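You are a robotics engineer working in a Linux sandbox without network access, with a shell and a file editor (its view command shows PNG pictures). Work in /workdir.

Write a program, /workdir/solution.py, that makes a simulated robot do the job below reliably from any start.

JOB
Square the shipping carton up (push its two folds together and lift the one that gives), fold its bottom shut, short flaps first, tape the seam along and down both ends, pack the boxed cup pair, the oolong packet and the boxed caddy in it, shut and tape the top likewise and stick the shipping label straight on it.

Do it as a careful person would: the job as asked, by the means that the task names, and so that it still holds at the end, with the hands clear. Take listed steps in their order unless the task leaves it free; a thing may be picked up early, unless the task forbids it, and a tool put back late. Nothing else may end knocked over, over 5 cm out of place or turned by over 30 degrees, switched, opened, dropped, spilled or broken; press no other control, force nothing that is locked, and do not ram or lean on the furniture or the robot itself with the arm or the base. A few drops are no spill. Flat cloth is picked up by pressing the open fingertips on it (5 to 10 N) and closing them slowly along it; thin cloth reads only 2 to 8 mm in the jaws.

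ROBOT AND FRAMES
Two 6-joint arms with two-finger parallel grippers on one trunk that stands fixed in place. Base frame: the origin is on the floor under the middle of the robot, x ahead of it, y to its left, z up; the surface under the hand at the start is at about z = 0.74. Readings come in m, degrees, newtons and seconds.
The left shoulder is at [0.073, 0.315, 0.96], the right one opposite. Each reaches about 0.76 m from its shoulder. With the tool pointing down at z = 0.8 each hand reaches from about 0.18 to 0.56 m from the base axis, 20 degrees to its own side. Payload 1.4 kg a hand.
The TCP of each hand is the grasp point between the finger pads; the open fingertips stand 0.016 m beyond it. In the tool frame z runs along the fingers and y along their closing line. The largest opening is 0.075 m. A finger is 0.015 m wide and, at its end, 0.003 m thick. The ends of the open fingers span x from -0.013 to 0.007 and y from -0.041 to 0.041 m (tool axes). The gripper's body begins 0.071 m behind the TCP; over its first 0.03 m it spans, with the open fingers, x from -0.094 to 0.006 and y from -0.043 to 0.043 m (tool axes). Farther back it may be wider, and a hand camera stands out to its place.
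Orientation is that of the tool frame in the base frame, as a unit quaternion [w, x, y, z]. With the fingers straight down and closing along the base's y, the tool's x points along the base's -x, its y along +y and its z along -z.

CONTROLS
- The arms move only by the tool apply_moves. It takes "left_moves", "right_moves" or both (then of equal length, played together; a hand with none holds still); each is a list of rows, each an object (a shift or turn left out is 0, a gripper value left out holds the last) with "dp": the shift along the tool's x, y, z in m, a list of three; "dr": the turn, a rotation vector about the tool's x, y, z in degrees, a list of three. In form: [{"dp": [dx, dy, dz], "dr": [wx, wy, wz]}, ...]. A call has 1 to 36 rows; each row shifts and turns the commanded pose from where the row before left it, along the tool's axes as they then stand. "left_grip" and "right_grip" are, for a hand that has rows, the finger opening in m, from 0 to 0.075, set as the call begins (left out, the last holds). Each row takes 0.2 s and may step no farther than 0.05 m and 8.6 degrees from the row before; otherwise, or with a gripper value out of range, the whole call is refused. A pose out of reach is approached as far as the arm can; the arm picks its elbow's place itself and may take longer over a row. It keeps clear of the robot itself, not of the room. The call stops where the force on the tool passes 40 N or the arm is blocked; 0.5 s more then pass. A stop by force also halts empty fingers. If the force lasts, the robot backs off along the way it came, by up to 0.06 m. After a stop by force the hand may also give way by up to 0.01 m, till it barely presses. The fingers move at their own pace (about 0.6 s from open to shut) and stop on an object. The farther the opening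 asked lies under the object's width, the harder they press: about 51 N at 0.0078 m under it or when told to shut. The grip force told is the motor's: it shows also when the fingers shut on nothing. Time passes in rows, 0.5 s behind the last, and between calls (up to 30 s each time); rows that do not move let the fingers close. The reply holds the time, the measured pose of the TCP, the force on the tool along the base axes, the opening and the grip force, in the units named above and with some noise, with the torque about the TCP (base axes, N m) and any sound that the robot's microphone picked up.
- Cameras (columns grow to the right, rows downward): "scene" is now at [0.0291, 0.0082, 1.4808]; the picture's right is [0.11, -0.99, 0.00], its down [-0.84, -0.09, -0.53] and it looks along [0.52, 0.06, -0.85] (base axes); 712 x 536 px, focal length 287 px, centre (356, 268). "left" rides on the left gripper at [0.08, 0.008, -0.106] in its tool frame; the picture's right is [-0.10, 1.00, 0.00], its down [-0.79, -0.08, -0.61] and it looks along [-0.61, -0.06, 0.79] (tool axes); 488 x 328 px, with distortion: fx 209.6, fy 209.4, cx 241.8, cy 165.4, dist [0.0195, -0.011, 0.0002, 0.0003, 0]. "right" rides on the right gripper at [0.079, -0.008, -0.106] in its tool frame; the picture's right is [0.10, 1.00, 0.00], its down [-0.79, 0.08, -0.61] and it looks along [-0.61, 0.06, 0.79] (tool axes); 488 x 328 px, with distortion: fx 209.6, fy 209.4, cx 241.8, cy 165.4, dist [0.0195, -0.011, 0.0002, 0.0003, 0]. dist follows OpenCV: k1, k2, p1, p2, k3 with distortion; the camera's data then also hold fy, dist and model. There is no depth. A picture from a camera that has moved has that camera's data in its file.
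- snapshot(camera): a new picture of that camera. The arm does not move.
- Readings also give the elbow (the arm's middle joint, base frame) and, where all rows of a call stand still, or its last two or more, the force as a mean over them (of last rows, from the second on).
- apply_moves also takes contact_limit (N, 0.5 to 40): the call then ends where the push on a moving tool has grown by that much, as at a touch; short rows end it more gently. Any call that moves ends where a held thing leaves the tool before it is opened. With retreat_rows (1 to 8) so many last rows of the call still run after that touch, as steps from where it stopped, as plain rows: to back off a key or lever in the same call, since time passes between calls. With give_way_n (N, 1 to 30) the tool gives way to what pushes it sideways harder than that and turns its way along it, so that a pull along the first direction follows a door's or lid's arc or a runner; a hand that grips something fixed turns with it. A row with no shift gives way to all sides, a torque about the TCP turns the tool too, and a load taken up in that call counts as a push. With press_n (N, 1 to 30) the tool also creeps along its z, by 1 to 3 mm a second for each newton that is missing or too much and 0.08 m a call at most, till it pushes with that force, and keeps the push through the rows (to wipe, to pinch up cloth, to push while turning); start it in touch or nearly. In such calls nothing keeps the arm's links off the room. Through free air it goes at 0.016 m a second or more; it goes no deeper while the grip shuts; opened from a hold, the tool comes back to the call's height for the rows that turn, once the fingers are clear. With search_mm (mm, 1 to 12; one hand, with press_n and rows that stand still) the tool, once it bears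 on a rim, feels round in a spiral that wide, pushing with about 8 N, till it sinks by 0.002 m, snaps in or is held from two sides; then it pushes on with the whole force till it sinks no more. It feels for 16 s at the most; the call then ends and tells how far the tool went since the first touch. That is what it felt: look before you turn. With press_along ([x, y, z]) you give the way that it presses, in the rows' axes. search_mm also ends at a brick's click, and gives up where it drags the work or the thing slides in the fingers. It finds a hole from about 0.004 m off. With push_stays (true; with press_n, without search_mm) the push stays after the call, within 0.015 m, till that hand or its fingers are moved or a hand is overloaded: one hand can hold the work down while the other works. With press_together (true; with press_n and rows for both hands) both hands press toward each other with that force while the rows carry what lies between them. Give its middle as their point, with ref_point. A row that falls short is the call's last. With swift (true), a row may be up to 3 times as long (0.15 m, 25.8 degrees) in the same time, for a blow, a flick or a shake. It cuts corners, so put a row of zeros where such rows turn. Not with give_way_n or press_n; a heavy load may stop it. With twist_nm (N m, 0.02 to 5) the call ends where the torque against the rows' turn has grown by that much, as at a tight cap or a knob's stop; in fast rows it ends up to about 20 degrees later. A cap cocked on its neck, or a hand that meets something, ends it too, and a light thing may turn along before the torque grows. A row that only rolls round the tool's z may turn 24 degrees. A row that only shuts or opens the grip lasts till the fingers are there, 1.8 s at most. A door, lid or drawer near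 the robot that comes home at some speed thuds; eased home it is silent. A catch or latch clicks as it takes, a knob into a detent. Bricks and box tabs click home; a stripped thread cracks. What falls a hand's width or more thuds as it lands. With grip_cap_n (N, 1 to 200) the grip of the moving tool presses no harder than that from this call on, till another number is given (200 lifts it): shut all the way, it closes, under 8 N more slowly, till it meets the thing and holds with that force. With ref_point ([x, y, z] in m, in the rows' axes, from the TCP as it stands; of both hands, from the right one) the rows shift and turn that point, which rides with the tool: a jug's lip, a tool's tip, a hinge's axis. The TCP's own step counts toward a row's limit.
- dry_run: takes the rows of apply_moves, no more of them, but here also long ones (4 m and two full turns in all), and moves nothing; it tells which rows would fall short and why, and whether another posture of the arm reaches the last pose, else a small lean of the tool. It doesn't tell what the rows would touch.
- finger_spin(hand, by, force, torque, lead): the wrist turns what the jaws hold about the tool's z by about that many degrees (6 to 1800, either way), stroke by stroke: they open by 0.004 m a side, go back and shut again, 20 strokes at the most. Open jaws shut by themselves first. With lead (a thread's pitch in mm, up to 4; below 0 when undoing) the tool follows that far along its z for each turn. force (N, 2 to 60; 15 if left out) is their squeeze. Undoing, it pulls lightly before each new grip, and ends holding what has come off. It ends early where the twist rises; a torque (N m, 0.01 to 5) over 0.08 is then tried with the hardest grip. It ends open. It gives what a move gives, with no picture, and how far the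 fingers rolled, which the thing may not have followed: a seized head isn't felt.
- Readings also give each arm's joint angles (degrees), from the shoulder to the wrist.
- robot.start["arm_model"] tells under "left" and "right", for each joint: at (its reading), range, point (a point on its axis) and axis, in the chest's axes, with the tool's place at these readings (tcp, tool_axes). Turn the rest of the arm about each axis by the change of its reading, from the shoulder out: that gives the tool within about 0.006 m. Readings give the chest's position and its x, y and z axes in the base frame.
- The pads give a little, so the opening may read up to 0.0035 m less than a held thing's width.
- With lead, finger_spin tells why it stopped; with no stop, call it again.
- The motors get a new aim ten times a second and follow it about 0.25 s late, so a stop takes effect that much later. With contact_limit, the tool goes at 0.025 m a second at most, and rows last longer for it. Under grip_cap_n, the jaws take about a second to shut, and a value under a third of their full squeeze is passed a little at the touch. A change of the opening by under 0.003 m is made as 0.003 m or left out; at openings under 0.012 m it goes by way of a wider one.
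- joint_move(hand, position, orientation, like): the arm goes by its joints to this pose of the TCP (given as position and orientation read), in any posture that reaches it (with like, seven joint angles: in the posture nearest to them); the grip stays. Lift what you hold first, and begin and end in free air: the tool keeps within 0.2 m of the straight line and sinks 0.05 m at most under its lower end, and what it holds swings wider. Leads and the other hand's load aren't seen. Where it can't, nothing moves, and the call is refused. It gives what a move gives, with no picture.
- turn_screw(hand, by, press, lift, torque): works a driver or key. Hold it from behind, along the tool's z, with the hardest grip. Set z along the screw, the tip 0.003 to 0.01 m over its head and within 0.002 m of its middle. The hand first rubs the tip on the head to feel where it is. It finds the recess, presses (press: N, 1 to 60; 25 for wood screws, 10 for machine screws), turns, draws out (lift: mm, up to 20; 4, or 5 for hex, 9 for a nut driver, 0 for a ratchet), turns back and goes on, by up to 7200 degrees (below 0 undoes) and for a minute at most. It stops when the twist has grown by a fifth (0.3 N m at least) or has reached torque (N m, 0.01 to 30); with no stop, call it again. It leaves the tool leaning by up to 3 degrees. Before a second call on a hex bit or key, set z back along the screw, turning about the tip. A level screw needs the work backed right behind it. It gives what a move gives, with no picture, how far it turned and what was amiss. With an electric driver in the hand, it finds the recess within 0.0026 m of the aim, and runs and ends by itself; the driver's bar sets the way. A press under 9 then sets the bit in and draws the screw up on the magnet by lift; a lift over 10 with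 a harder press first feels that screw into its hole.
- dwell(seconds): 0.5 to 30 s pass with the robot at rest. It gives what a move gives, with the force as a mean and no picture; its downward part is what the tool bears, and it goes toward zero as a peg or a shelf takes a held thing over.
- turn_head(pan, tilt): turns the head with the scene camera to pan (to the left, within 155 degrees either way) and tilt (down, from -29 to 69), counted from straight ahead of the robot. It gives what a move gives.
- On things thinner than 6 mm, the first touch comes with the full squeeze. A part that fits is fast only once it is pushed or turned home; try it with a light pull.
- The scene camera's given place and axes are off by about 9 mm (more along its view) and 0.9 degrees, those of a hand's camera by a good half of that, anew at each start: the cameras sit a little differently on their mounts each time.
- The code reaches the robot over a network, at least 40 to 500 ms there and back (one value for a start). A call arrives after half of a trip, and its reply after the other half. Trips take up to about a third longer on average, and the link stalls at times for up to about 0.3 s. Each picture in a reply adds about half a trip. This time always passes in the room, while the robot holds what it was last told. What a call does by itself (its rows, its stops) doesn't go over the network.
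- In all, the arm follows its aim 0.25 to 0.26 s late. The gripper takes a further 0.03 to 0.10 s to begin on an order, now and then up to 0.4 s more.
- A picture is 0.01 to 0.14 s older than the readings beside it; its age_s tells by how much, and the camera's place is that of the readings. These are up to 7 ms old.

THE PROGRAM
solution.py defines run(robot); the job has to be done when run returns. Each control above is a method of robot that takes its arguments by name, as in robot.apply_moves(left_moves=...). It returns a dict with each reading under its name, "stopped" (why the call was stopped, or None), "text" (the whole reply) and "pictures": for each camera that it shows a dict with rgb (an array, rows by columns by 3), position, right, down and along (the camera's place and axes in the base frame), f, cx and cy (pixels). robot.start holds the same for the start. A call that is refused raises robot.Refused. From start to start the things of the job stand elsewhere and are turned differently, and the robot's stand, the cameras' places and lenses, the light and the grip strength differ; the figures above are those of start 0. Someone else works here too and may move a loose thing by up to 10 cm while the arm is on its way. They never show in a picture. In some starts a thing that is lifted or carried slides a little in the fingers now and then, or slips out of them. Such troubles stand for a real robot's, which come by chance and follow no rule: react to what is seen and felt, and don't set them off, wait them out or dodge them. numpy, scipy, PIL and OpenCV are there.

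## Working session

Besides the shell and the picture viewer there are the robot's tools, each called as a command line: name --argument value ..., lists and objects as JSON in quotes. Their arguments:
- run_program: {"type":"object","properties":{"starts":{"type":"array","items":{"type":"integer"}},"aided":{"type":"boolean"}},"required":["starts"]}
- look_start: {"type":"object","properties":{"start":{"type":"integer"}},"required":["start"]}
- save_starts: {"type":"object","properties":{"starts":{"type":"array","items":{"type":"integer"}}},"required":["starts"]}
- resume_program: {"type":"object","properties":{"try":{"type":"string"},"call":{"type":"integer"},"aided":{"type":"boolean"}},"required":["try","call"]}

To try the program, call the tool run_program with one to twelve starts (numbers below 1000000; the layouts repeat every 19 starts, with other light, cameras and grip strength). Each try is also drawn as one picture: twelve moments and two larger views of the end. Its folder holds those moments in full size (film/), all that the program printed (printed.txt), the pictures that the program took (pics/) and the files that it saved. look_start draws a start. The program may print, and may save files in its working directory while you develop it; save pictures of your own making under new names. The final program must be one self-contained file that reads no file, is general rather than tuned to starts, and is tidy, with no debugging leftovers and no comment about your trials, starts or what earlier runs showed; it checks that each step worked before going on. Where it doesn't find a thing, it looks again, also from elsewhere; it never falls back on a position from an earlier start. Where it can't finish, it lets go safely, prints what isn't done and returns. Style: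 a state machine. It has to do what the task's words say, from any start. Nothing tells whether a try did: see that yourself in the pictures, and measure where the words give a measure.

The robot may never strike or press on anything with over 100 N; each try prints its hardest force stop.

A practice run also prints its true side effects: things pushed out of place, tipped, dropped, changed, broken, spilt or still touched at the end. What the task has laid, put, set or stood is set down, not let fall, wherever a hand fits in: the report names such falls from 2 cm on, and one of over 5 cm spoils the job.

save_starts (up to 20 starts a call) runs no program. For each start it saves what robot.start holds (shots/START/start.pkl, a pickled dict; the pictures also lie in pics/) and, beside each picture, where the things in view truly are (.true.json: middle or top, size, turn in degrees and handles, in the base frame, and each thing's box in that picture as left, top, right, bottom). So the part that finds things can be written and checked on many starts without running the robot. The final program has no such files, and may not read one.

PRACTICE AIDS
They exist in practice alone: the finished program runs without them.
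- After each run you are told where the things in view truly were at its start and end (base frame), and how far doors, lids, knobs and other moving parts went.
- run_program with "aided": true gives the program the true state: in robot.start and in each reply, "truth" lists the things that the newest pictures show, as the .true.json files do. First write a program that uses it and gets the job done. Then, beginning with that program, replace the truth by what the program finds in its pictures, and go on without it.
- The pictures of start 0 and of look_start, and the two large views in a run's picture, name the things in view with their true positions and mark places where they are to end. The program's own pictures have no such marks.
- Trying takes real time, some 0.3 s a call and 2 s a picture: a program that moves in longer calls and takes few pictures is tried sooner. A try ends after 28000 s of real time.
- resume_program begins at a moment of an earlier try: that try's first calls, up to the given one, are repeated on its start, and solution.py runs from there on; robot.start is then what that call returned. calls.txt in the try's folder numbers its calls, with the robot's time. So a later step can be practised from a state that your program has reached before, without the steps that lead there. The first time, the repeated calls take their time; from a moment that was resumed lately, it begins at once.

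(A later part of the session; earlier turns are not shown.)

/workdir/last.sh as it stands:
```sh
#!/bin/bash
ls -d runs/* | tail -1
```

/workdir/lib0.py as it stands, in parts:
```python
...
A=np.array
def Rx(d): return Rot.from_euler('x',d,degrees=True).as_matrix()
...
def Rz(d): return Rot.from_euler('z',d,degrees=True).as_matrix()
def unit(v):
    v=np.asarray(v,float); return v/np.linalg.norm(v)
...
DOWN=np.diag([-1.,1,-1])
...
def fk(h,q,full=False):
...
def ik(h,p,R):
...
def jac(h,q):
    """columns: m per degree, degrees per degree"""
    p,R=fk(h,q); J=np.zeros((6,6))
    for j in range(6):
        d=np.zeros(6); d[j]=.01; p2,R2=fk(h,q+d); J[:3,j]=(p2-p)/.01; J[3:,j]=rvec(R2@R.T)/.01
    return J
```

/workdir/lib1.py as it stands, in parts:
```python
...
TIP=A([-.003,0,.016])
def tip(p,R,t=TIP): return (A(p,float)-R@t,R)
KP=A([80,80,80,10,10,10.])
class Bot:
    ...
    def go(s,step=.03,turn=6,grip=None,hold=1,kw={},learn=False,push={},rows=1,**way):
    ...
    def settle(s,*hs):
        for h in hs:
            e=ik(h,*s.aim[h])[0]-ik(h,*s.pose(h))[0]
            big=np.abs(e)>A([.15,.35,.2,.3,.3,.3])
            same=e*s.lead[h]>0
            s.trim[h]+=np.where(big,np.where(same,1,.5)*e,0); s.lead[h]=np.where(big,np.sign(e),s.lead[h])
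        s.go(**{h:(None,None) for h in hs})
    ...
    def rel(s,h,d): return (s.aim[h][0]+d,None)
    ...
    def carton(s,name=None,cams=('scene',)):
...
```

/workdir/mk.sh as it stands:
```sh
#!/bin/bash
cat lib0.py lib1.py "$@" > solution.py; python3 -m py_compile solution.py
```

```bash
cd /workdir; cat > e7.py <<'EOF'
def run(robot):
    b=Bot(robot)
    RL=Rx(-42)@DOWN; RR=Rx(42)@DOWN
    first=True
    for zl,zr in [(.7425,.747),(.7425,.750),(.7445,.7485),(.741,.7455)]:
        b.carton(); c=b.truth['shipping carton']; X,Y,_=c['centre']; Z=Rz(c['yaw']+90); C=A([X,Y,0])
        L=tip(C+Z@[0,.112,.77],Z@RL); Rr=tip(C+Z@[0,-.252,.77],Z@RR)
        if first: b.go(left=[([X,Y+.13,.9],RL),L],right=[([X,Y-.24,.9],RR),Rr],grip={'left':0,'right':0})
        else: b.go(left=L,right=Rr)
        first=False
        b.quiet=True
        b.settle('left','right')
        b.go(step=.005,left=b.rel('left',[0,0,zl-.77]),right=b.rel('right',[0,0,zr-.77]))
        b.settle('left','right')
        b.quiet=False
        b.go(step=.005,left=b.rel('left',Z@[0,-.01,0]),right=b.rel('right',Z@[0,.01,0]))
        b.go(rows=3,left=(None,None),right=(None,None),push={'left':Z@[0,-6,0],'right':Z@[0,6,0]})
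        b.carton('a%d'%(zr*1e4),('scene','left','right'))
        b.quiet=True
        b.go(step=.005,right=b.rel('right',[0,0,.015]))
        b.quiet=False
        for F in (14,22,30):
            b.go(rows=4,left=(None,None),right=(None,None),push={'left':Z@[0,-F,-.05*F],'right':Z@[0,F,0]}); b.carton()
            if b.cut or b.truth['shipping carton left wall']['now']>5: break
        if b.truth['shipping carton left wall']['now']>5: break
        b.quiet=True
        b.go(rows=4,left=(None,None),right=(None,None),push={'left':[0,0,0],'right':[0,0,0]})
        b.go(left=b.rel('left',[0,.015,.005]),right=b.rel('right',[0,-.02,0]))
    b.carton('c',('scene','left','right'))
EOF
./mk.sh e7.py
```

```text
(no output)
```

run_program --starts '[2]' --aided true

```text
start 2: the program ran to its end; ended at 31 s after 35 calls; force stops 0; side effects: pc carton is still touched; pc carton right is still touched; pc carton back is still touched; picture: runs/011_start2/film.png
truly, at the start (base frame, m): shipping carton middle [0.451, 0.109, 0.742], turned -90.0 degrees; boxed cup pair middle [0.312, 0.384, 0.759], turned -35.0 degrees; shipping carton inside top [0.408, 0.109, 0.813], turned -90.0 degrees; oolong packet middle [0.453, 0.318, 0.757], turned 132.0 degrees; boxed caddy middle [0.554, 0.417, 0.76], turned -129.0 degrees; shipping label middle [0.628, -0.335, 0.815], turned -90.0 degrees; shipping carton back bottom flap middle [0.366, -0.03, 0.751], turned to 0.0 degrees (shut 90.0, open 0.0); millstone lid middle [0.345, 0.51, 0.752], turned 90.0 degrees; shipping carton back wall middle [0.45, -0.031, 0.751], turned to 178.0 degrees (shut 90.0, open 0.0); shipping carton front bottom flap middle [0.367, 0.109, 0.742], turned to 0.0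 degrees (shut 90.0, open 0.0); millstone bowl middle [0.475, 0.524, 0.771], turned -30.0 degrees; shipping carton left bottom flap middle [0.371, 0.14, 0.748], turned to 0.0 degrees (shut 90.0, open 0.0); shipping carton left wall middle [0.451, 0.139, 0.748], turned to 2.0 degrees (shut 90.0, open 0.0); infuser basket middle [0.335, 0.6, 0.758], turned 90.0 degrees; shipping carton back top flap middle [0.534, -0.031, 0.751], turned to 0.0 degrees (shut 90.0, open 0.0); shipping carton left top flap middle [0.531, 0.139, 0.748], turned to 0.0 degrees (shut 90.0, open 0.0)
truly, at the end (base frame, m): shipping carton middle [0.447, 0.107, 0.742], turned -93.0 degrees; boxed cup pair middle [0.312, 0.384, 0.759], turned -35.0 degrees; shipping carton inside top [0.405, 0.109, 0.813], turned -93.0 degrees; oolong packet middle [0.453, 0.32, 0.757], turned 133.0 degrees; boxed caddy middle [0.554, 0.417, 0.76], turned -129.0 degrees; shipping label middle [0.628, -0.335, 0.815], turned -90.0 degrees; shipping carton left wall middle [0.448, 0.138, 0.753], turned to 5.8 degrees (shut 90.0, open 0.0); shipping carton right wall middle [0.439, -0.063, 0.749], turned to 5.8 degrees (shut 90.0, open 0.0); shipping carton left bottom flap middle [0.368, 0.141, 0.753], turned to 0.0 degrees (shut 90.0, open 0.0); shipping carton back wall middle [0.44, -0.032, 0.76], turned to 174.2 degrees (shut 90.0, open 0.0); shipping carton right bottom flap middle [0.359, -0.059, 0.749], turned to -0.0 degrees (shut 90.0, open 0.0); shipping carton left top flap middle [0.528, 0.134, 0.753], turned to 0.0 degrees (shut 90.0, open 0.0); shipping carton back bottom flap middle [0.357, -0.028, 0.76], turned to 0.0 degrees (shut 90.0, open 0.0); shipping carton front bottom flap middle [0.363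, 0.111, 0.742], turned to 0.0 degrees (shut 90.0, open 0.0); shipping carton front top flap middle [0.53, 0.103, 0.742], turned to 0.0 degrees (shut 90.0, open 0.0); shipping carton back top flap middle [0.524, -0.036, 0.76], turned to 0.0 degrees (shut 90.0, open 0.0)
truly, parts that move: shipping carton back bottom flap turns from 90 (shut) to 0 (open) degrees: 0 at the start, 0 to 0 on the way, 0 at the end; shipping carton back wall turns from 90 (shut) to 0 (open) degrees: 178 at the start, 174.2 to 178 on the way, 174.2 at the end; shipping carton front bottom flap turns from 90 (shut) to 0 (open) degrees: 0 at the start, 0 to 0 on the way, 0 at the end; shipping carton left bottom flap turns from 90 (shut) to 0 (open) degrees: 0 at the start, 0 to 0 on the way, 0 at the end; shipping carton left wall turns from 90 (shut) to 0 (open) degrees: 2 at the start, 2 to 5.8 on the way, 5.8 at the end; shipping carton back top flap turns from 90 (shut) to 0 (open) degrees: 0 at the start, 0 to 0 on the way, 0 at the end; shipping carton left top flap turns from 90 (shut) to 0 (open) degrees: 0 at the start, 0 to 0 on the way, 0 at the end; shipping carton front top flap turns from 90 (shut) to 0 (open) degrees: 0 at the start, 0 to 0 on the way, 0 at the end
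```

```bash
cd /workdir; cat $(./last.sh)/log.txt | sed 's/|in .*lw=/ lw=/'
```

```text
   CARTON None front c [0.451, 0.109, 0.742] yaw -90.0 tilt 0  lw=2
t3.5 l [0.4444 0.2325 0.7799] e [-4  1 -2] [0.1 0.7 0.1] F [0.6 0.3 0.6] w 0.0
t3.5 r [ 0.444  -0.1548  0.7799] e [-4 -1 -2] [-0.2  0.6 -0.2] F [0.3 0.4 1.6] w 0.0
t8.8 l [0.4512 0.222  0.7542] e [3 0 0] [-0.3 -0.5  0.2] F [3.  2.5 0.5] w 0.0
t8.8 r [ 0.4491 -0.1457  0.7599] e [ 1 -2  1] [-0.3 -0.3 -0.1] F [ 1.1 -1.2  0.4] w 0.0
t10.2 l [0.4499 0.2172 0.7548] e [ 2 -5  0] [-0.8 -0.5 -0. ] F [ 1.5  6.4 -1.3] w 0.0
t10.2 r [ 0.4483 -0.1417  0.7602] e [0 2 1] [-0.2 -0.4  0.1] F [-0.2 -5.2  1.1] w 0.0
   CARTON a7470 front c [0.451, 0.108, 0.742] yaw -90.0 tilt 0  lw=2 rbf=0 rw=2
t13.7 l [0.4496 0.214  0.7555] e [ 2 -8  1] [-1.1 -0.5 -0.3] F [ 1.9 13.2 -0.5] w 0.0
t13.7 r [ 0.4386 -0.14    0.7636] e [ -9   4 -10] [-0.2  2.5  0.2] F [  1.1 -13.4  -1.1] w 0.0
   CARTON None front c [0.448, 0.108, 0.742] yaw -92.0 tilt 0  lw=2 rbf=0 rw=2
t15.3 l [0.449  0.2118 0.7558] e [  1 -10   1] [-1.5 -0.4 -0.5] F [ 3.1 20.6  1.5] w 0.0
t15.3 r [ 0.4377 -0.138   0.7641] e [-10   6 -10] [0.2 2.6 0.4] F [  0.6 -19.9   0.3] w 0.0
   CARTON None front c [0.448, 0.108, 0.742] yaw -92.0 tilt 0  lw=2 rbf=0 rw=2
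t17.0 l [0.4483 0.2094 0.7566] e [  0 -12   2] [-1.7 -0.2 -0.6] F [ 2.8 26.8  0.7] w 0.0
t17.0 r [ 0.4372 -0.1361  0.7653] e [-11   8  -9] [0.3 2.7 0.6] F [  0.6 -27.9  -0.5] w 0.0
   CARTON None front c [0.447, 0.108, 0.742] yaw -92.0 tilt 0  lw=2 rbf=0 rw=2
   CARTON None front c [0.447, 0.107, 0.742] yaw -92.0 tilt 0  lw=2 rbf=0 rw=2
t25.8 l [0.4473 0.2199 0.7548] e [-1  0  0] [ 0.2  0.5 -0.2] F [2.4 1.5 0.1] w 0.0
t25.8 r [ 0.4367 -0.1444  0.7618] e [2 1 0] [-0.1 -0.4 -0.1] F [0.5 0.  1.3] w 0.0
t27.1 l [0.4457 0.2162 0.755 ] e [-2 -4  1] [-0.4  0.8  0.1] F [ 0.8  4.9 -0.9] w 0.0
t27.1 r [ 0.4359 -0.1422  0.7621] e [1 3 0] [ 0.1 -0.4  0.1] F [-0.5 -4.9  0.9] w 0.0
   CARTON a7500 front c [0.447, 0.108, 0.742] yaw -92.0 tilt 0  lw=2 rbf=0 rw=2
t30.6 l [0.4449 0.2133 0.7554] e [-3 -6  1] [-0.9  0.7 -0.1] F [ 2.  12.4  1. ] w 0.0
t30.6 r [ 0.4307 -0.1397  0.7737] e [-4  6 -3] [0.4 1.  0.4] F [ -1.1 -11.9  -0.4] w 0.0
   CARTON None front c [0.447, 0.107, 0.742] yaw -93.0 tilt 0  lw=5 rbf=0 rw=5
   CARTON c front c [0.447, 0.107, 0.742] yaw -93.0 tilt 0  lw=5 rbf=0 rw=5
```

```bash
cd /workdir; tail -6 runs/011_start2/calls.txt | tr '\n' ' '; cat > e8.py <<'EOF'
def run(robot):
    b=Bot(robot)
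    Z=Rz(-3); C=A([.447,.107,0]); RL=Z@Rx(-42)@DOWN; RR=Z@Rx(42)@DOWN
    # the command now holds a push of 14 N
    for h,p,R,F in(('left',[.4478,.2195,.7544],RL,Z@[0,-14,-.7]),('right',[.4347,-.1457,.7767],RR,Z@[0,14,0])):
        q=ik(h,p,R)[0]; J=jac(h,q); J[:3]*=180/np.pi
        b.cmd[h]=fk(h,q+np.degrees(J.T@np.r_[F,np.cross(R@TIP,F)]/KP)); b.aim[h]=(A(p),R); b.push[h]=F
    def at(th,r=.142):
        t=math.radians(th); return tip(C+Z@[0,-.1-r*math.cos(t),.7435+r*math.sin(t)],Z@Rx(42)@DOWN)
    for th,F in((15,9),(30,5),(45,4),(60,4),(75,4),(90,4),(105,4)):
        t=math.radians(th); d=Z@unit([0,.2+.14*math.cos(t),-.14*math.sin(t)])
        b.go(step=.012,left=tip(b.aim['left'][0]+b.aim['left'][1]@TIP,Z@Rx(-42-th/9)@DOWN),right=at(th),push={'left':-F*d*[1,1,0],'right':F*d}); b.carton('t%d'%th)
    b.go(rows=3,left=(None,None),right=(None,None),push={'left':[0,0,0],'right':[0,0,0]}); b.carton()
    b.go(step=.01,right=b.rel('right',[0,-.02,.005])); b.carton()
    b.go(step=.01,right=b.rel('right',[0,-.03,.0])); b.carton()
    b.go(step=.01,right=b.rel('right',[0,-.03,.0])); b.carton()
    b.go(step=.01,right=b.rel('right',[0,-.04,.0])); b.carton()
    robot.dwell(seconds=10); b.carton('c',('scene','left','right'))
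EOF
./mk.sh e8.py
```

```text
30 29.0 s apply_moves 31 30.6 s apply_moves 32 30.6 s snapshot 33 30.8 s snapshot 34 30.9 s snapshot 35 30.9 s snapshot 
```

resume_program --try "011_start2" --call 35 --aided true

```text
start 2: the program ran to its end; ended at 61 s after 28 calls; force stops 0; side effects: pc carton left is still touched; pc tea is still touched; picture: runs/012_start2/film.png
truly, at the start (base frame, m): shipping carton middle [0.451, 0.109, 0.742], turned -90.0 degrees; boxed cup pair middle [0.312, 0.384, 0.759], turned -35.0 degrees; shipping carton inside top [0.408, 0.109, 0.813], turned -90.0 degrees; oolong packet middle [0.453, 0.318, 0.757], turned 132.0 degrees; boxed caddy middle [0.554, 0.417, 0.76], turned -129.0 degrees; shipping label middle [0.628, -0.335, 0.815], turned -90.0 degrees; shipping carton back bottom flap middle [0.366, -0.03, 0.751], turned to 0.0 degrees (shut 90.0, open 0.0); millstone lid middle [0.345, 0.51, 0.752], turned 90.0 degrees; shipping carton back wall middle [0.45, -0.031, 0.751], turned to 178.0 degrees (shut 90.0, open 0.0); shipping carton front bottom flap middle [0.367, 0.109, 0.742], turned to 0.0 degrees (shut 90.0, open 0.0); millstone bowl middle [0.475, 0.524, 0.771], turned -30.0 degrees; shipping carton left bottom flap middle [0.371, 0.14, 0.748], turned to 0.0 degrees (shut 90.0, open 0.0); shipping carton left wall middle [0.451, 0.139, 0.748], turned to 2.0 degrees (shut 90.0, open 0.0); infuser basket middle [0.335, 0.6, 0.758], turned 90.0 degrees; shipping carton back top flap middle [0.534, -0.031, 0.751], turned to 0.0 degrees (shut 90.0, open 0.0); shipping carton left top flap middle [0.531, 0.139, 0.748], turned to 0.0 degrees (shut 90.0, open 0.0)
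truly, at the end (base frame, m): shipping carton middle [0.451, 0.105, 0.75], turned -94.0 degrees; boxed cup pair middle [0.312, 0.384, 0.759], turned -35.0 degrees; oolong packet middle [0.455, 0.318, 0.757], turned 134.0 degrees; boxed caddy middle [0.554, 0.417, 0.76], turned -129.0 degrees; shipping label middle [0.628, -0.335, 0.815], turned -90.0 degrees; shipping carton left wall middle [0.455, 0.163, 0.816], turned to 56.8 degrees (shut 90.0, open 0.0); shipping carton left bottom flap middle [0.375, 0.168, 0.816], turned to 0.0 degrees (shut 90.0, open 0.0); shipping carton back wall middle [0.446, 0.02, 0.864], turned to 123.2 degrees (shut 90.0, open 0.0); shipping carton right wall middle [0.442, -0.039, 0.798], turned to 56.8 degrees (shut 90.0, open 0.0); shipping carton left top flap middle [0.535, 0.159, 0.816], turned to 0.0 degrees (shut 90.0, open 0.0); shipping carton right bottom flap middle [0.363, -0.033, 0.798], turned to -0.0 degrees (shut 90.0, open 0.0); shipping carton back bottom flap middle [0.362, 0.025, 0.864], turned to 0.0 degrees (shut 90.0, open 0.0); shipping carton right top flap middle [0.522, -0.043, 0.798], turned to -0.0 degrees (shut 90.0, open 0.0); shipping carton back top flap middle [0.53, 0.014, 0.864], turned to 0.0 degrees (shut 90.0, open 0.0); shipping carton front bottom flap middle [0.368, 0.111, 0.75], turned to 0.0 degrees (shut 90.0, open 0.0); carton leaflet middle [0.657, 0.065, 0.886], turned -84.0 degrees
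truly, parts that move: shipping carton back bottom flap turns from 90 (shut) to 0 (open) degrees: 0 at the start, 0 to 0 on the way, 0 at the end; shipping carton back wall turns from 90 (shut) to 0 (open) degrees: 178 at the start, 66.2 to 178 on the way, 123.2 at the end; shipping carton front bottom flap turns from 90 (shut) to 0 (open) degrees: 0 at the start, 0 to 0 on the way, 0 at the end; shipping carton left bottom flap turns from 90 (shut) to 0 (open) degrees: 0 at the start, 0 to 0 on the way, 0 at the end; shipping carton left wall turns from 90 (shut) to 0 (open) degrees: 2 at the start, 2 to 113.8 on the way, 56.8 at the end; shipping carton back top flap turns from 90 (shut) to 0 (open) degrees: 0 at the start, 0 to 0 on the way, 0 at the end; shipping carton left top flap turns from 90 (shut) to 0 (open) degrees: 0 at the start, 0 to 0 on the way, 0 at the end; shipping carton front top flap turns from 90 (shut) to 0 (open) degrees: 0 at the start, -0.1 to 0 on the way, -0.1 at the end
```

```bash
cd /workdir; cat $(./last.sh)/log.txt | sed 's/|in .*lw=/ lw=/'
```

```text
t32.1 l [0.4459 0.2165 0.7558] e [-2 -3  2] [0.7 0.1 0.6] F [-3.3  7.2  0.1] w 0.0
t32.1 r [ 0.4309 -0.1361  0.8001] e [0 4 8] [0.2 0.5 0.8] F [ 3.1 -8.5 -0.5] w 0.0
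   CARTON t15 front c [0.447, 0.109, 0.748] yaw -93.0 tilt 3  lw=8 rbf=0 rw=8
t33.8 l [0.4479 0.2225 0.755 ] e [0 2 1] [ 1.7 -0.6  0.4] F [-2.7  4.5  0.1] w 0.0
t33.8 r [ 0.4327 -0.1268  0.8289] e [ 1 -1  3] [-1.2  0.6  0.6] F [-0.3 -5.5 -0.8] w 0.0
   CARTON t30 front c [0.449, 0.114, 0.756] yaw -93.0 tilt 8  lw=8 rbf=0 rw=8
t35.5 l [0.4506 0.2288 0.7548] e [3 8 1] [ 2.9 -1.   0.5] F [-4.7  5.3  1.6] w 0.0
t35.5 r [ 0.4339 -0.1128  0.857 ] e [ 1 -9  1] [-2.8  0.9 -0.1] F [-0.7 -7.9  0.1] w 0.0
   CARTON t45 front c [0.452, 0.122, 0.765] yaw -93.0 tilt 13  lw=8 rbf=0 rw=8
t37.2 l [0.4509 0.2299 0.7559] e [3 9 3] [ 2.5 -1.2  1.3] F [-2.5  4.5  1.3] w 0.0
t37.2 r [ 0.4295 -0.0796  0.8759] e [-5 -5 -2] [-4.4  1.6  0.5] F [-1.2 -4.5  0.7] w 0.0
   CARTON t60 front c [0.45, 0.119, 0.748] yaw -94.0 tilt 2  lw=48 rbf=0 rw=48
t38.9 l [0.451  0.2236 0.7603] e [3 2 8] [ 0.9 -0.8  1.4] F [-3.   2.1  2.1] w 0.0
t38.9 r [ 0.4315 -0.0387  0.8935] e [-5  1  1] [-2.5  1.   0.6] F [-3.4 -3.1  0.6] w 0.0
   CARTON t75 front c [0.449, 0.112, 0.746] yaw -95.0 tilt 2  lw=75 rbf=0 rtf=0 rw=75
t40.6 l [0.4505 0.2206 0.7631] e [ 3 -1 11] [ 0.5 -0.7  1.4] F [-2.9  1.7  3.4] w 0.0
t40.6 r [0.4368 0.0017 0.9002] e [-1  5  3] [-0.9  0.2  1. ] F [-3.3 -3.3  1.7] w 0.0
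   CARTON t90 front c [0.45, 0.108, 0.748] yaw -94.0 tilt 4  lw=95 rbf=0 rtf=0 rw=95
t42.3 l [0.4501 0.2189 0.7659] e [ 2 -3 14] [ 0.  -0.3  1.2] F [-3.5  2.5  4.7] w 0.0
t42.3 r [0.4366 0.0397 0.8937] e [-4  6  1] [-0.8  0.1  1.1] F [-4.7 -3.1  1.2] w 0.0
   CARTON t105 front c [0.45, 0.106, 0.75] yaw -94.0 tilt 5  lw=113 rbf=0 rtf=0 rw=113
t43.7 l [0.4509 0.2205 0.766 ] e [ 3 -1 14] [-0.1 -0.2  1.4] F [-4.6 -0.6  4.9] w 0.0
t43.7 r [0.4408 0.0403 0.8966] e [1 7 4] [-0.8 -0.6  0.7] F [-2.9 -3.   0.1] w 0.0
   CARTON None front c [0.451, 0.106, 0.752] yaw -93.0 tilt 4  lw=113 rbf=0 rtf=0 rw=113
t45.2 r [0.4411 0.0153 0.8997] e [1 2 2] [-1.4  0.3  0.3] F [3.4 0.8 1.1] w 0.0
   CARTON None front c [0.451, 0.106, 0.75] yaw -93.0 tilt 5  lw=104 rbf=0 rtf=0 rw=104
t46.7 r [ 0.439  -0.0147  0.9009] e [-1  2  3] [-1.4  0.8  0.5] F [ 4.   1.2 -0.2] w 0.0
   CARTON None front c [0.451, 0.106, 0.75] yaw -93.0 tilt 5  lw=91 rbf=0 rtf=0 rw=91
t48.1 r [ 0.4401 -0.0435  0.9008] e [0 3 3] [-1.2  0.4  0.4] F [2.9 1.4 0.7] w 0.0
   CARTON None front c [0.451, 0.106, 0.749] yaw -93.0 tilt 4  lw=57 rbf=0 rw=57
t50.0 r [ 0.4408 -0.0833  0.9015] e [1 3 4] [-1.1  0.6  0.5] F [ 3.2  1.  -0.7] w 0.0
   CARTON None front c [0.451, 0.106, 0.749] yaw -93.0 tilt 4  lw=56 rbf=0 rw=56
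   CARTON c front c [0.451, 0.105, 0.75] yaw -94.0 tilt 5  lw=56 rbf=0 rtf=0 rw=56
```

```bash
cd /workdir; ls; cat lib0.py; cat lib1.py; cat mk.sh last.sh grid.py
```

```text
__pycache__
e1.py
e2.py
e3.py
e4.py
e5.py
e6.py
e7.py
e8.py
grid.py
kin.py
last.sh
lib0.py
lib1.py
mk.sh
pics
runs
shots
solution.py
start0
t.py
tmp
import math, json, pickle
import numpy as np
import cv2
from scipy.spatial.transform import Rotation as Rot
np.set_printoptions(precision=4, suppress=True, linewidth=170)
A=np.array
def Rx(d): return Rot.from_euler('x',d,degrees=True).as_matrix()
def Ry(d): return Rot.from_euler('y',d,degrees=True).as_matrix()
def Rz(d): return Rot.from_euler('z',d,degrees=True).as_matrix()
def unit(v):
    v=np.asarray(v,float); return v/np.linalg.norm(v)
def q2R(q): return Rot.from_quat([q[1],q[2],q[3],q[0]]).as_matrix()
def R2q(R):
    q=Rot.from_matrix(R).as_quat(); return [float(q[3]),float(q[0]),float(q[1]),float(q[2])]
def rvec(R): return Rot.from_matrix(R).as_rotvec(degrees=True)
def rmat(v): return Rot.from_rotvec(v,degrees=True).as_matrix()
DOWN=np.diag([-1.,1,-1])
SIDE={'left':1,'right':-1}
LIM=A([[-148,173],[-88,118],[2,175],[-88,88],[2,178],[-118,118]],float)
def fk(h,q,full=False):
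    s=SIDE[h]
    R=Rz(-s*q[0]); p=A([.06,.3*s,.96])+R@[.02,0,0]; pts=[p]
    R=R@Ry(q[1]); p=p+R@[0,0,.264]; pts.append(p)
    R=R@Ry(q[2]); p=p+R@[-.06,0,.245]; pts.append(p)
    R=R@Ry(q[3]); p=p+R@[0,0,.074]; pts.append(p)
    R=R@Rx(-s*q[4])@Ry(q[5])@Rx(90*s)
    p=p+R@[.044,0,.1663]; pts.append(p)
    return (p,R,pts) if full else (p,R)
def ik(h,p,R):
    s=SIDE[h]
    w=np.asarray(p)-R@[.044,0,.1663]-[.06,.3*s,.96]
    az=math.degrees(math.atan2(w[1],w[0]))
    M=Rz(-az)@R@Rx(-90*s)
    b=math.degrees(math.acos(np.clip(M[1,1],-1,1)))
    sg=-s
    a=math.degrees(math.atan2(sg*M[0,1],sg*M[2,1])); c=math.degrees(math.atan2(sg*M[1,0],-sg*M[1,2]))
    if a<-60: a+=360
    r=math.hypot(w[0],w[1])-.02-.074*math.sin(math.radians(a)); z=w[2]-.074*math.cos(math.radians(a))
    l1,l2=.264,math.hypot(.06,.245); d=math.hypot(r,z)
    ce=(d*d-l1*l1-l2*l2)/(2*l1*l2)
    e=math.acos(np.clip(ce,-1,1))
    q2=math.degrees(math.atan2(r,z)-math.atan2(l2*math.sin(e),l1+l2*math.cos(e)))
    q3=math.degrees(e+math.atan2(.06,.245))
    q=A([-s*az,q2,q3,a-q2-q3,b,c])
    m=min((q-LIM[:,0]).min(),(LIM[:,1]-q).min(),(l1+l2-d)*1000)
    return q,m
def look_R(h,along,up=(0,0,1)):
    s=SIDE[h]
    Ct=A([[-.1*s,1,0],[-.79,-.08*s,-.61],[-.61,-.06*s,.79]]).T
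    u,_,vt=np.linalg.svd(Ct); Ct=u@vt
    z=unit(along); x=unit(np.cross(z,up)); y=np.cross(z,x)
    return np.column_stack([x,y,z])@Ct.T
def look_pose(h,eye,target,up=None):
    d=A(target,float)-eye
    R=look_R(h,d,(0,0,-1) if up is None else up)
    return A(eye)-R@[.08,.008*SIDE[h],-.106],R
def view(h,target,dist,az,el,off=18,roll=0):
    """camera pose looking at target from direction (az,el), the target 'off' degrees up in the picture"""
    d=-A([math.cos(math.radians(el))*math.cos(math.radians(az)),math.cos(math.radians(el))*math.sin(math.radians(az)),math.sin(math.radians(el))])
    eye=A(target)-dist*d
    s=SIDE[h]
    Ct=A([[-.1*s,1,0],[-.79,-.08*s,-.61],[-.61,-.06*s,.79]]).T
    u,_,vt=np.linalg.svd(Ct); Ct=u@vt
    x=A([math.sin(math.radians(az)),-math.cos(math.radians(az)),0]); y=np.cross(d,x)
    R=np.column_stack([x,y,d])@Rz(roll)@Rx(-off)@Ct.T
    return eye-R@[.08,.008*s,-.106],R
class Cam:
    def __init__(s,pic):
        s.p=A(pic['position'],float); R=np.column_stack([pic['right'],pic['down'],pic['along']]).astype(float)
        u,_,vt=np.linalg.svd(R); s.R=u@vt
        s.K=A([[pic['f'],0,pic['cx']],[0,pic.get('fy',pic['f']),pic['cy']],[0,0,1.]]); s.d=A(pic.get('dist',[0.]*5),float); s.rgb=pic.get('rgb')
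    def proj(s,P):
        c=(np.atleast_2d(P)-s.p)@s.R; x=c[:,:2]/c[:,2:]; r2=(x*x).sum(1,keepdims=True)
        x=x*(1+s.d[0]*r2+s.d[1]*r2*r2)
        return x*[s.K[0,0],s.K[1,1]]+s.K[:2,2]
    def ray(s,uv):
        x=cv2.undistortPoints(A(uv,float).reshape(-1,1,2),s.K,s.d)[:,0]
        return np.c_[x,np.ones(len(x))]@s.R.T
    def onz(s,uv,z):
        d=s.ray(uv); return s.p+d*((z-s.p[2])/d[:,2:])
    def moved(s,x):
        import copy
        c=copy.copy(s); c.p=s.p+x[:3]; c.R=rmat(x[3:6])@s.R; return c
def corners(t):
    return A(t['centre'])+A([[i,j,k] for i in(-.5,.5) for j in(-.5,.5) for k in(-.5,.5)])*t['size']@Rz(t['yaw']).T
def jac(h,q):
    """columns: m per degree, degrees per degree"""
    p,R=fk(h,q); J=np.zeros((6,6))
    for j in range(6):
        d=np.zeros(6); d[j]=.01; p2,R2=fk(h,q+d); J[:3,j]=(p2-p)/.01; J[3:,j]=rvec(R2@R.T)/.01
    return J
HANDS=('left','right')
_LOG=open('log.txt','w')
def log(*a): print(*a,file=_LOG,flush=True)
TIP=A([-.003,0,.016])
def tip(p,R,t=TIP): return (A(p,float)-R@t,R)
KP=A([80,80,80,10,10,10.])
class Bot:
    def __init__(s,robot):
        s.r=robot; s.last=robot.start; s.truth={}; s.note(robot.start); s.quiet=False
        s.cmd={}; s.aim={}; s.lead={}; s.trim={}; s.band={}; s.push={}; s.at={h:TIP for h in HANDS}
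        for h in HANDS:
            s.sync(h); s.trim[h]=np.zeros(6); s.band[h]=A([.35,1.3,.95,.9,.85,.85])
    def sync(s,h):
        s.cmd[h]=s.pose(h); s.aim[h]=s.pose(h); s.lead[h]=np.zeros(6); s.push[h]=np.zeros(3)
    def note(s,r):
        s.last={**s.last,**r}
        for l in r['text'].split('\n'):
            if not l.startswith(('time','left_','right_','chest','head pan','left joints allow','right joints allow','pictures','taken','stops so')) and l.strip(): log('  >>',l)
        for t in r.get('truth',[]) or []: s.truth[t['name']]=t
        return r
    def pose(s,h):
        return A(s.last[h+'_position']),q2R(s.last[h+'_orientation'])
    def force(s,h): return A(s.last[h+'_ft_force'])
    def q(s,h): return np.delete(s.last[h+'_joint angles'],2)
    def interp(s,a,b,n):
        v=rvec(a[1].T@b[1])
        return [(a[0]+(b[0]-a[0])*k/n,a[1]@rmat(v*k/n)) for k in range(1,n+1)]
    def nsteps(s,a,b,step,turn):
        return max(1,int(math.ceil(max(np.linalg.norm(b[0]-a[0])/step,np.linalg.norm(rvec(a[1].T@b[1]))/turn))))
    def play(s,paths,grip=None,push={},hold=0,**kw):
        out={h:[] for h in paths}; prev={h:s.cmd[h] for h in paths}; qs={h:ik(h,*s.aim[h])[0] for h in paths}; moved={}
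        N=len(next(iter(paths.values())))
        for k in range(N):
            nx={}
            for h,path in paths.items():
                q,m=ik(h,*path[k]); dq=q-qs[h]; qs[h]=q
                if m<0: log('  !! IK',h,k,q,m)
                s.lead[h]+=(np.sign(dq)-s.lead[h])*np.minimum(1,np.abs(dq)/.12)
                F=s.push[h]+(A(push.get(h,s.push[h]))-s.push[h])*min(1,(k+1)/max(1,N-hold)); ff=0
                if F.any():
                    J=jac(h,q); J[:3]*=180/np.pi; ff=np.degrees(J.T@np.r_[F,np.cross(path[k][1]@s.at[h],F)]/KP)
                nx[h]=fk(h,np.clip(q+ff+s.lead[h]*s.band[h]+s.trim[h],LIM[:,0]+.5,LIM[:,1]-.5))
            n=max(s.nsteps(prev[h],nx[h],.049,8.5) for h in paths)
            for h in paths: out[h]+=s.interp(prev[h],nx[h],n); prev[h]=nx[h]
        for h in paths: s.aim[h]=paths[h][-1]; s.push[h]=A(push.get(h,s.push[h]),float)
        n=len(next(iter(out.values()))); size=int(math.ceil(n/math.ceil(n/36))); s.cut=False
        for i in range(0,n,size):
            args=dict(kw)
            for h,path in out.items():
                rows=[]; p0,R0=s.cmd[h]
                for p,R in path[i:i+size]:
                    rows.append({'dp':[float(x) for x in R0.T@(p-p0)],'dr':[float(x) for x in rvec(R0.T@R)]}); p0,R0=p,R
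                args[h+'_moves']=rows; s.cmd[h]=(p0,R0)
                if grip and h in grip: args[h+'_grip']=grip[h]
            r=s.note(s.r.apply_moves(**args))
            if r['stopped'] or 'out of reach' in r['text']:
                for h in paths: s.sync(h)
                s.cut=True
                break
        return r
    def go(s,step=.03,turn=6,grip=None,hold=1,kw={},learn=False,push={},rows=1,**way):
        way={h:(w if isinstance(w,list) else [w]) for h,w in way.items()}
        cur={h:s.aim[h] for h in way}; paths={h:[] for h in way}
        for k in range(max(len(w) for w in way.values())):
            tg={}
            for h,w in way.items():
                p,R=w[min(k,len(w)-1)]
                tg[h]=(cur[h][0] if p is None else A(p,float),cur[h][1] if R is None else R)
            n=max(rows,*[s.nsteps(cur[h],tg[h],step,turn) for h in way])
            for h in way: paths[h]+=s.interp(cur[h],tg[h],n); cur[h]=tg[h]
        for h in way: paths[h]+=[cur[h]]*hold
        r=s.play(paths,grip,push,hold,**kw)
        for h in way:
            if not s.quiet: s.show(h)
            if learn and not s.cut: s.learn(h)
        return r
    def learn(s,h,gain=.5):
        e=np.clip(ik(h,*s.aim[h])[0]-ik(h,*s.pose(h))[0],-3,3)
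        s.trim[h]+=gain*e*np.abs(s.lead[h])
    def settle(s,*hs):
        for h in hs:
            e=ik(h,*s.aim[h])[0]-ik(h,*s.pose(h))[0]
            big=np.abs(e)>A([.15,.35,.2,.3,.3,.3])
            same=e*s.lead[h]>0
            s.trim[h]+=np.where(big,np.where(same,1,.5)*e,0); s.lead[h]=np.where(big,np.sign(e),s.lead[h])
        s.go(**{h:(None,None) for h in hs})
    def show(s,h):
        p,R=s.pose(h); c=s.aim[h]
        log('t%.1f'%s.last['time'],h[0],p,'e',np.round((p-c[0])*1000).astype(int),np.round(rvec(R@c[1].T),1),'F',s.force(h),'w',s.last[h+'_width'])
    def rel(s,h,d): return (s.aim[h][0]+d,None)
    def snap(s,cam,name=None):
        r=s.note(s.r.snapshot(camera=cam)); pic=r['pictures'][cam]
        if name:
            cv2.imwrite(name+'.png',pic['rgb'][:,:,::-1]); pickle.dump(r,open(name+'.pkl','wb'))
        return pic
    def dump(s,key='carton'):
        for n,t in s.truth.items():
            if key in n: log('   ',n,{k:v for k,v in t.items() if k not in('name','box','moves','shut_open')})
    def carton(s,name=None,cams=('scene',)):
        s.truth={}
        for c in cams: s.snap(c,name and name+'_'+c[0])
        t=s.truth; o=''
        if 'shipping carton' in t: c=t['shipping carton']; o+='front c %s yaw %s tilt %s |'%(c['centre'],c['yaw'],c['tilt'])
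        if 'shipping carton inside' in t: c=t['shipping carton inside']; o+='in %s %s |'%(c['top'],c['yaw'])
        for n in sorted(t):
            if n.startswith('shipping carton ') and 'now' in t[n]: o+=' %s=%d'%(''.join(w[0] for w in n.split()[2:]),t[n]['now'])
        log('   CARTON',name,o)
#!/bin/bash
cat lib0.py lib1.py "$@" > solution.py; python3 -m py_compile solution.py
#!/bin/bash
ls -d runs/* | tail -1
import sys,cv2,numpy as np
# grid.py out cols scale files...
out,cols,sc=sys.argv[1],int(sys.argv[2]),float(sys.argv[3]); ims=[]
for f in sys.argv[4:]:
    crop=None
    if ':' in f: f,c=f.split(':'); crop=list(map(int,c.split(',')))
    im=cv2.imread(f)
    if crop: im=im[crop[1]:crop[3],crop[0]:crop[2]]
    im=cv2.resize(im,None,fx=sc,fy=sc,interpolation=cv2.INTER_CUBIC if sc>1 else cv2.INTER_AREA)
    cv2.putText(im,f.split('/')[-1][:-4],(3,14),0,.5,(0,255,255),1); ims.append(im)
H=max(i.shape[0] for i in ims);W=max(i.shape[1] for i in ims)
ims=[cv2.copyMakeBorder(i,0,H-i.shape[0],0,W-i.shape[1],0) for i in ims]
while len(ims)%cols: ims.append(ims[0]*0)
cv2.imwrite(out,np.vstack([np.hstack(ims[i:i+cols]) for i in range(0,len(ims),cols)]))
```

```bash
cd /workdir; cat e7.py; cat e8.py; ls runs; cat shots/2/pics/*scene*.true.json | head -150
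```

```text
def run(robot):
    b=Bot(robot)
    RL=Rx(-42)@DOWN; RR=Rx(42)@DOWN
    first=True
    for zl,zr in [(.7425,.747),(.7425,.750),(.7445,.7485),(.741,.7455)]:
        b.carton(); c=b.truth['shipping carton']; X,Y,_=c['centre']; Z=Rz(c['yaw']+90); C=A([X,Y,0])
        L=tip(C+Z@[0,.112,.77],Z@RL); Rr=tip(C+Z@[0,-.252,.77],Z@RR)
        if first: b.go(left=[([X,Y+.13,.9],RL),L],right=[([X,Y-.24,.9],RR),Rr],grip={'left':0,'right':0})
        else: b.go(left=L,right=Rr)
        first=False
        b.quiet=True
        b.settle('left','right')
        b.go(step=.005,left=b.rel('left',[0,0,zl-.77]),right=b.rel('right',[0,0,zr-.77]))
        b.settle('left','right')
        b.quiet=False
        b.go(step=.005,left=b.rel('left',Z@[0,-.01,0]),right=b.rel('right',Z@[0,.01,0]))
        b.go(rows=3,left=(None,None),right=(None,None),push={'left':Z@[0,-6,0],'right':Z@[0,6,0]})
        b.carton('a%d'%(zr*1e4),('scene','left','right'))
        b.quiet=True
        b.go(step=.005,right=b.rel('right',[0,0,.015]))
        b.quiet=False
        for F in (14,22,30):
            b.go(rows=4,left=(None,None),right=(None,None),push={'left':Z@[0,-F,-.05*F],'right':Z@[0,F,0]}); b.carton()
            if b.cut or b.truth['shipping carton left wall']['now']>5: break
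        if b.truth['shipping carton left wall']['now']>5: break
        b.quiet=True
        b.go(rows=4,left=(None,None),right=(None,None),push={'left':[0,0,0],'right':[0,0,0]})
        b.go(left=b.rel('left',[0,.015,.005]),right=b.rel('right',[0,-.02,0]))
    b.carton('c',('scene','left','right'))
def run(robot):
    b=Bot(robot)
    Z=Rz(-3); C=A([.447,.107,0]); RL=Z@Rx(-42)@DOWN; RR=Z@Rx(42)@DOWN
    # the command now holds a push of 14 N
    for h,p,R,F in(('left',[.4478,.2195,.7544],RL,Z@[0,-14,-.7]),('right',[.4347,-.1457,.7767],RR,Z@[0,14,0])):
        q=ik(h,p,R)[0]; J=jac(h,q); J[:3]*=180/np.pi
        b.cmd[h]=fk(h,q+np.degrees(J.T@np.r_[F,np.cross(R@TIP,F)]/KP)); b.aim[h]=(A(p),R); b.push[h]=F
    def at(th,r=.142):
        t=math.radians(th); return tip(C+Z@[0,-.1-r*math.cos(t),.7435+r*math.sin(t)],Z@Rx(42)@DOWN)
    for th,F in((15,9),(30,5),(45,4),(60,4),(75,4),(90,4),(105,4)):
        t=math.radians(th); d=Z@unit([0,.2+.14*math.cos(t),-.14*math.sin(t)])
        b.go(step=.012,left=tip(b.aim['left'][0]+b.aim['left'][1]@TIP,Z@Rx(-42-th/9)@DOWN),right=at(th),push={'left':-F*d*[1,1,0],'right':F*d}); b.carton('t%d'%th)
    b.go(rows=3,left=(None,None),right=(None,None),push={'left':[0,0,0],'right':[0,0,0]}); b.carton()
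    b.go(step=.01,right=b.rel('right',[0,-.02,.005])); b.carton()
    b.go(step=.01,right=b.rel('right',[0,-.03,.0])); b.carton()
    b.go(step=.01,right=b.rel('right',[0,-.03,.0])); b.carton()
    b.go(step=.01,right=b.rel('right',[0,-.04,.0])); b.carton()
    robot.dwell(seconds=10); b.carton('c',('scene','left','right'))
002_start1
003_start17
004_start17
005_start17
006_start17
007_start17
007_start2
008_start17
009_start17
010_start2
011_start2
012_start2
{"time_s": 0.0, "things": [{"name": "shipping carton", "centre": [0.451, 0.109, 0.742], "size": [0.2, 0.096, 0.004], "yaw": -90.0, "tilt": 0, "foot_top_z": [0.74, 0.743]}, {"name": "boxed cup pair", "centre": [0.312, 0.384, 0.759], "size": [0.104, 0.054, 0.038], "yaw": -35.0, "tilt": 0, "foot_top_z": [0.74, 0.778], "box": [213, 288, 264, 333]}, {"name": "shipping carton inside", "top": [0.408, 0.109, 0.813], "size": [0.188, 0.128], "yaw": -90.0}, {"name": "oolong packet", "centre": [0.453, 0.318, 0.757], "size": [0.088, 0.05, 0.034], "yaw": 132.0, "tilt": 0, "foot_top_z": [0.74, 0.774], "box": [263, 255, 301, 286]}, {"name": "boxed caddy", "centre": [0.554, 0.417, 0.76], "size": [0.054, 0.054, 0.04], "yaw": -129.0, "tilt": 0, "foot_top_z": [0.74, 0.78], "box": [258, 226, 276, 250]}, {"name": "shipping label", "centre": [0.628, -0.335, 0.815], "size": [0.062, 0.1, 0.0], "yaw": -90.0, "tilt": 0, "foot_top_z": [0.814, 0.816]}, {"name": "shipping carton back bottom flap", "centre": [0.366, -0.03, 0.751], "handles": [[0.339, -0.063, 0.751]], "moves": "turns", "axis": [0.0, -1.0, 0.0], "pivot": [0.402, -0.031, 0.751], "now": 0.0, "shut_open": [90.0, 0.0], "box": [361, 304, 440, 344]}, {"name": "millstone lid", "centre": [0.345, 0.51, 0.752], "size": [0.058, 0.058, 0.024], "yaw": 90.0, "tilt": 0, "foot_top_z": [0.74, 0.764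], "box": [190, 282, 213, 302]}, {"name": "shipping carton back wall", "centre": [0.45, -0.031, 0.751], "moves": "turns", "axis": [-1.0, 0.0, 0.0], "pivot": [0.449, -0.131, 0.749], "now": 178.0, "shut_open": [90.0, 0.0], "box": [365, 273, 407, 311]}, {"name": "shipping carton front bottom flap", "centre": [0.367, 0.109, 0.742], "handles": [[0.34, 0.142, 0.742]], "moves": "turns", "axis": [0.0, 1.0, 0.0], "pivot": [0.402, 0.109, 0.742], "now": 0.0, "shut_open": [90.0, 0.0], "box": [308, 304, 382, 334]}, {"name": "millstone bowl", "centre": [0.475, 0.524, 0.771], "size": [0.083, 0.06, 0.062], "yaw": -30.0, "tilt": 0, "foot_top_z": [0.74, 0.802], "box": [197, 235, 228, 266]}, {"name": "shipping carton left bottom flap", "centre": [0.371, 0.14, 0.748], "handles": [[0.343, 0.117, 0.749]], "moves": "turns", "axis": [0.0, -1.0, 0.03], "pivot": [0.406, 0.139, 0.748], "now": 0.0, "shut_open": [90.0, 0.0], "box": [308, 293, 364, 327]}, {"name": "shipping carton left wall", "centre": [0.451, 0.139, 0.748], "moves": "turns", "axis": [-1.0, 0.0, 0.0], "pivot": [0.45, 0.069, 0.749], "now": 2.0, "shut_open": [90.0, 0.0], "box": [315, 267, 372, 302]}, {"name": "infuser basket", "centre": [0.335, 0.6, 0.758], "size": [0.057, 0.057, 0.037], "yaw": 90.0, "tilt": 0, "foot_top_z": [0.74, 0.777], "box": [163, 276, 180, 298]}, {"name": "shipping carton back top flap", "centre": [0.534, -0.031, 0.751], "handles": [[0.561, -0.031, 0.751]], "moves": "turns", "axis": [0.0, 1.0, 0.0], "pivot": [0.498, -0.031, 0.751], "now": 0.0, "shut_open": [90.0, 0.0], "box": [373, 253, 414, 276]}, {"name": "shipping carton left top flap", "centre": [0.531, 0.139, 0.748], "handles": [[0.558, 0.139, 0.748]], "moves": "turns", "axis": [0.0, 1.0, -0.03], "pivot": [0.495, 0.139, 0.748], "now": 0.0, "shut_open": [90.0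, 0.0], "box": [325, 248, 375, 274]}]}
```

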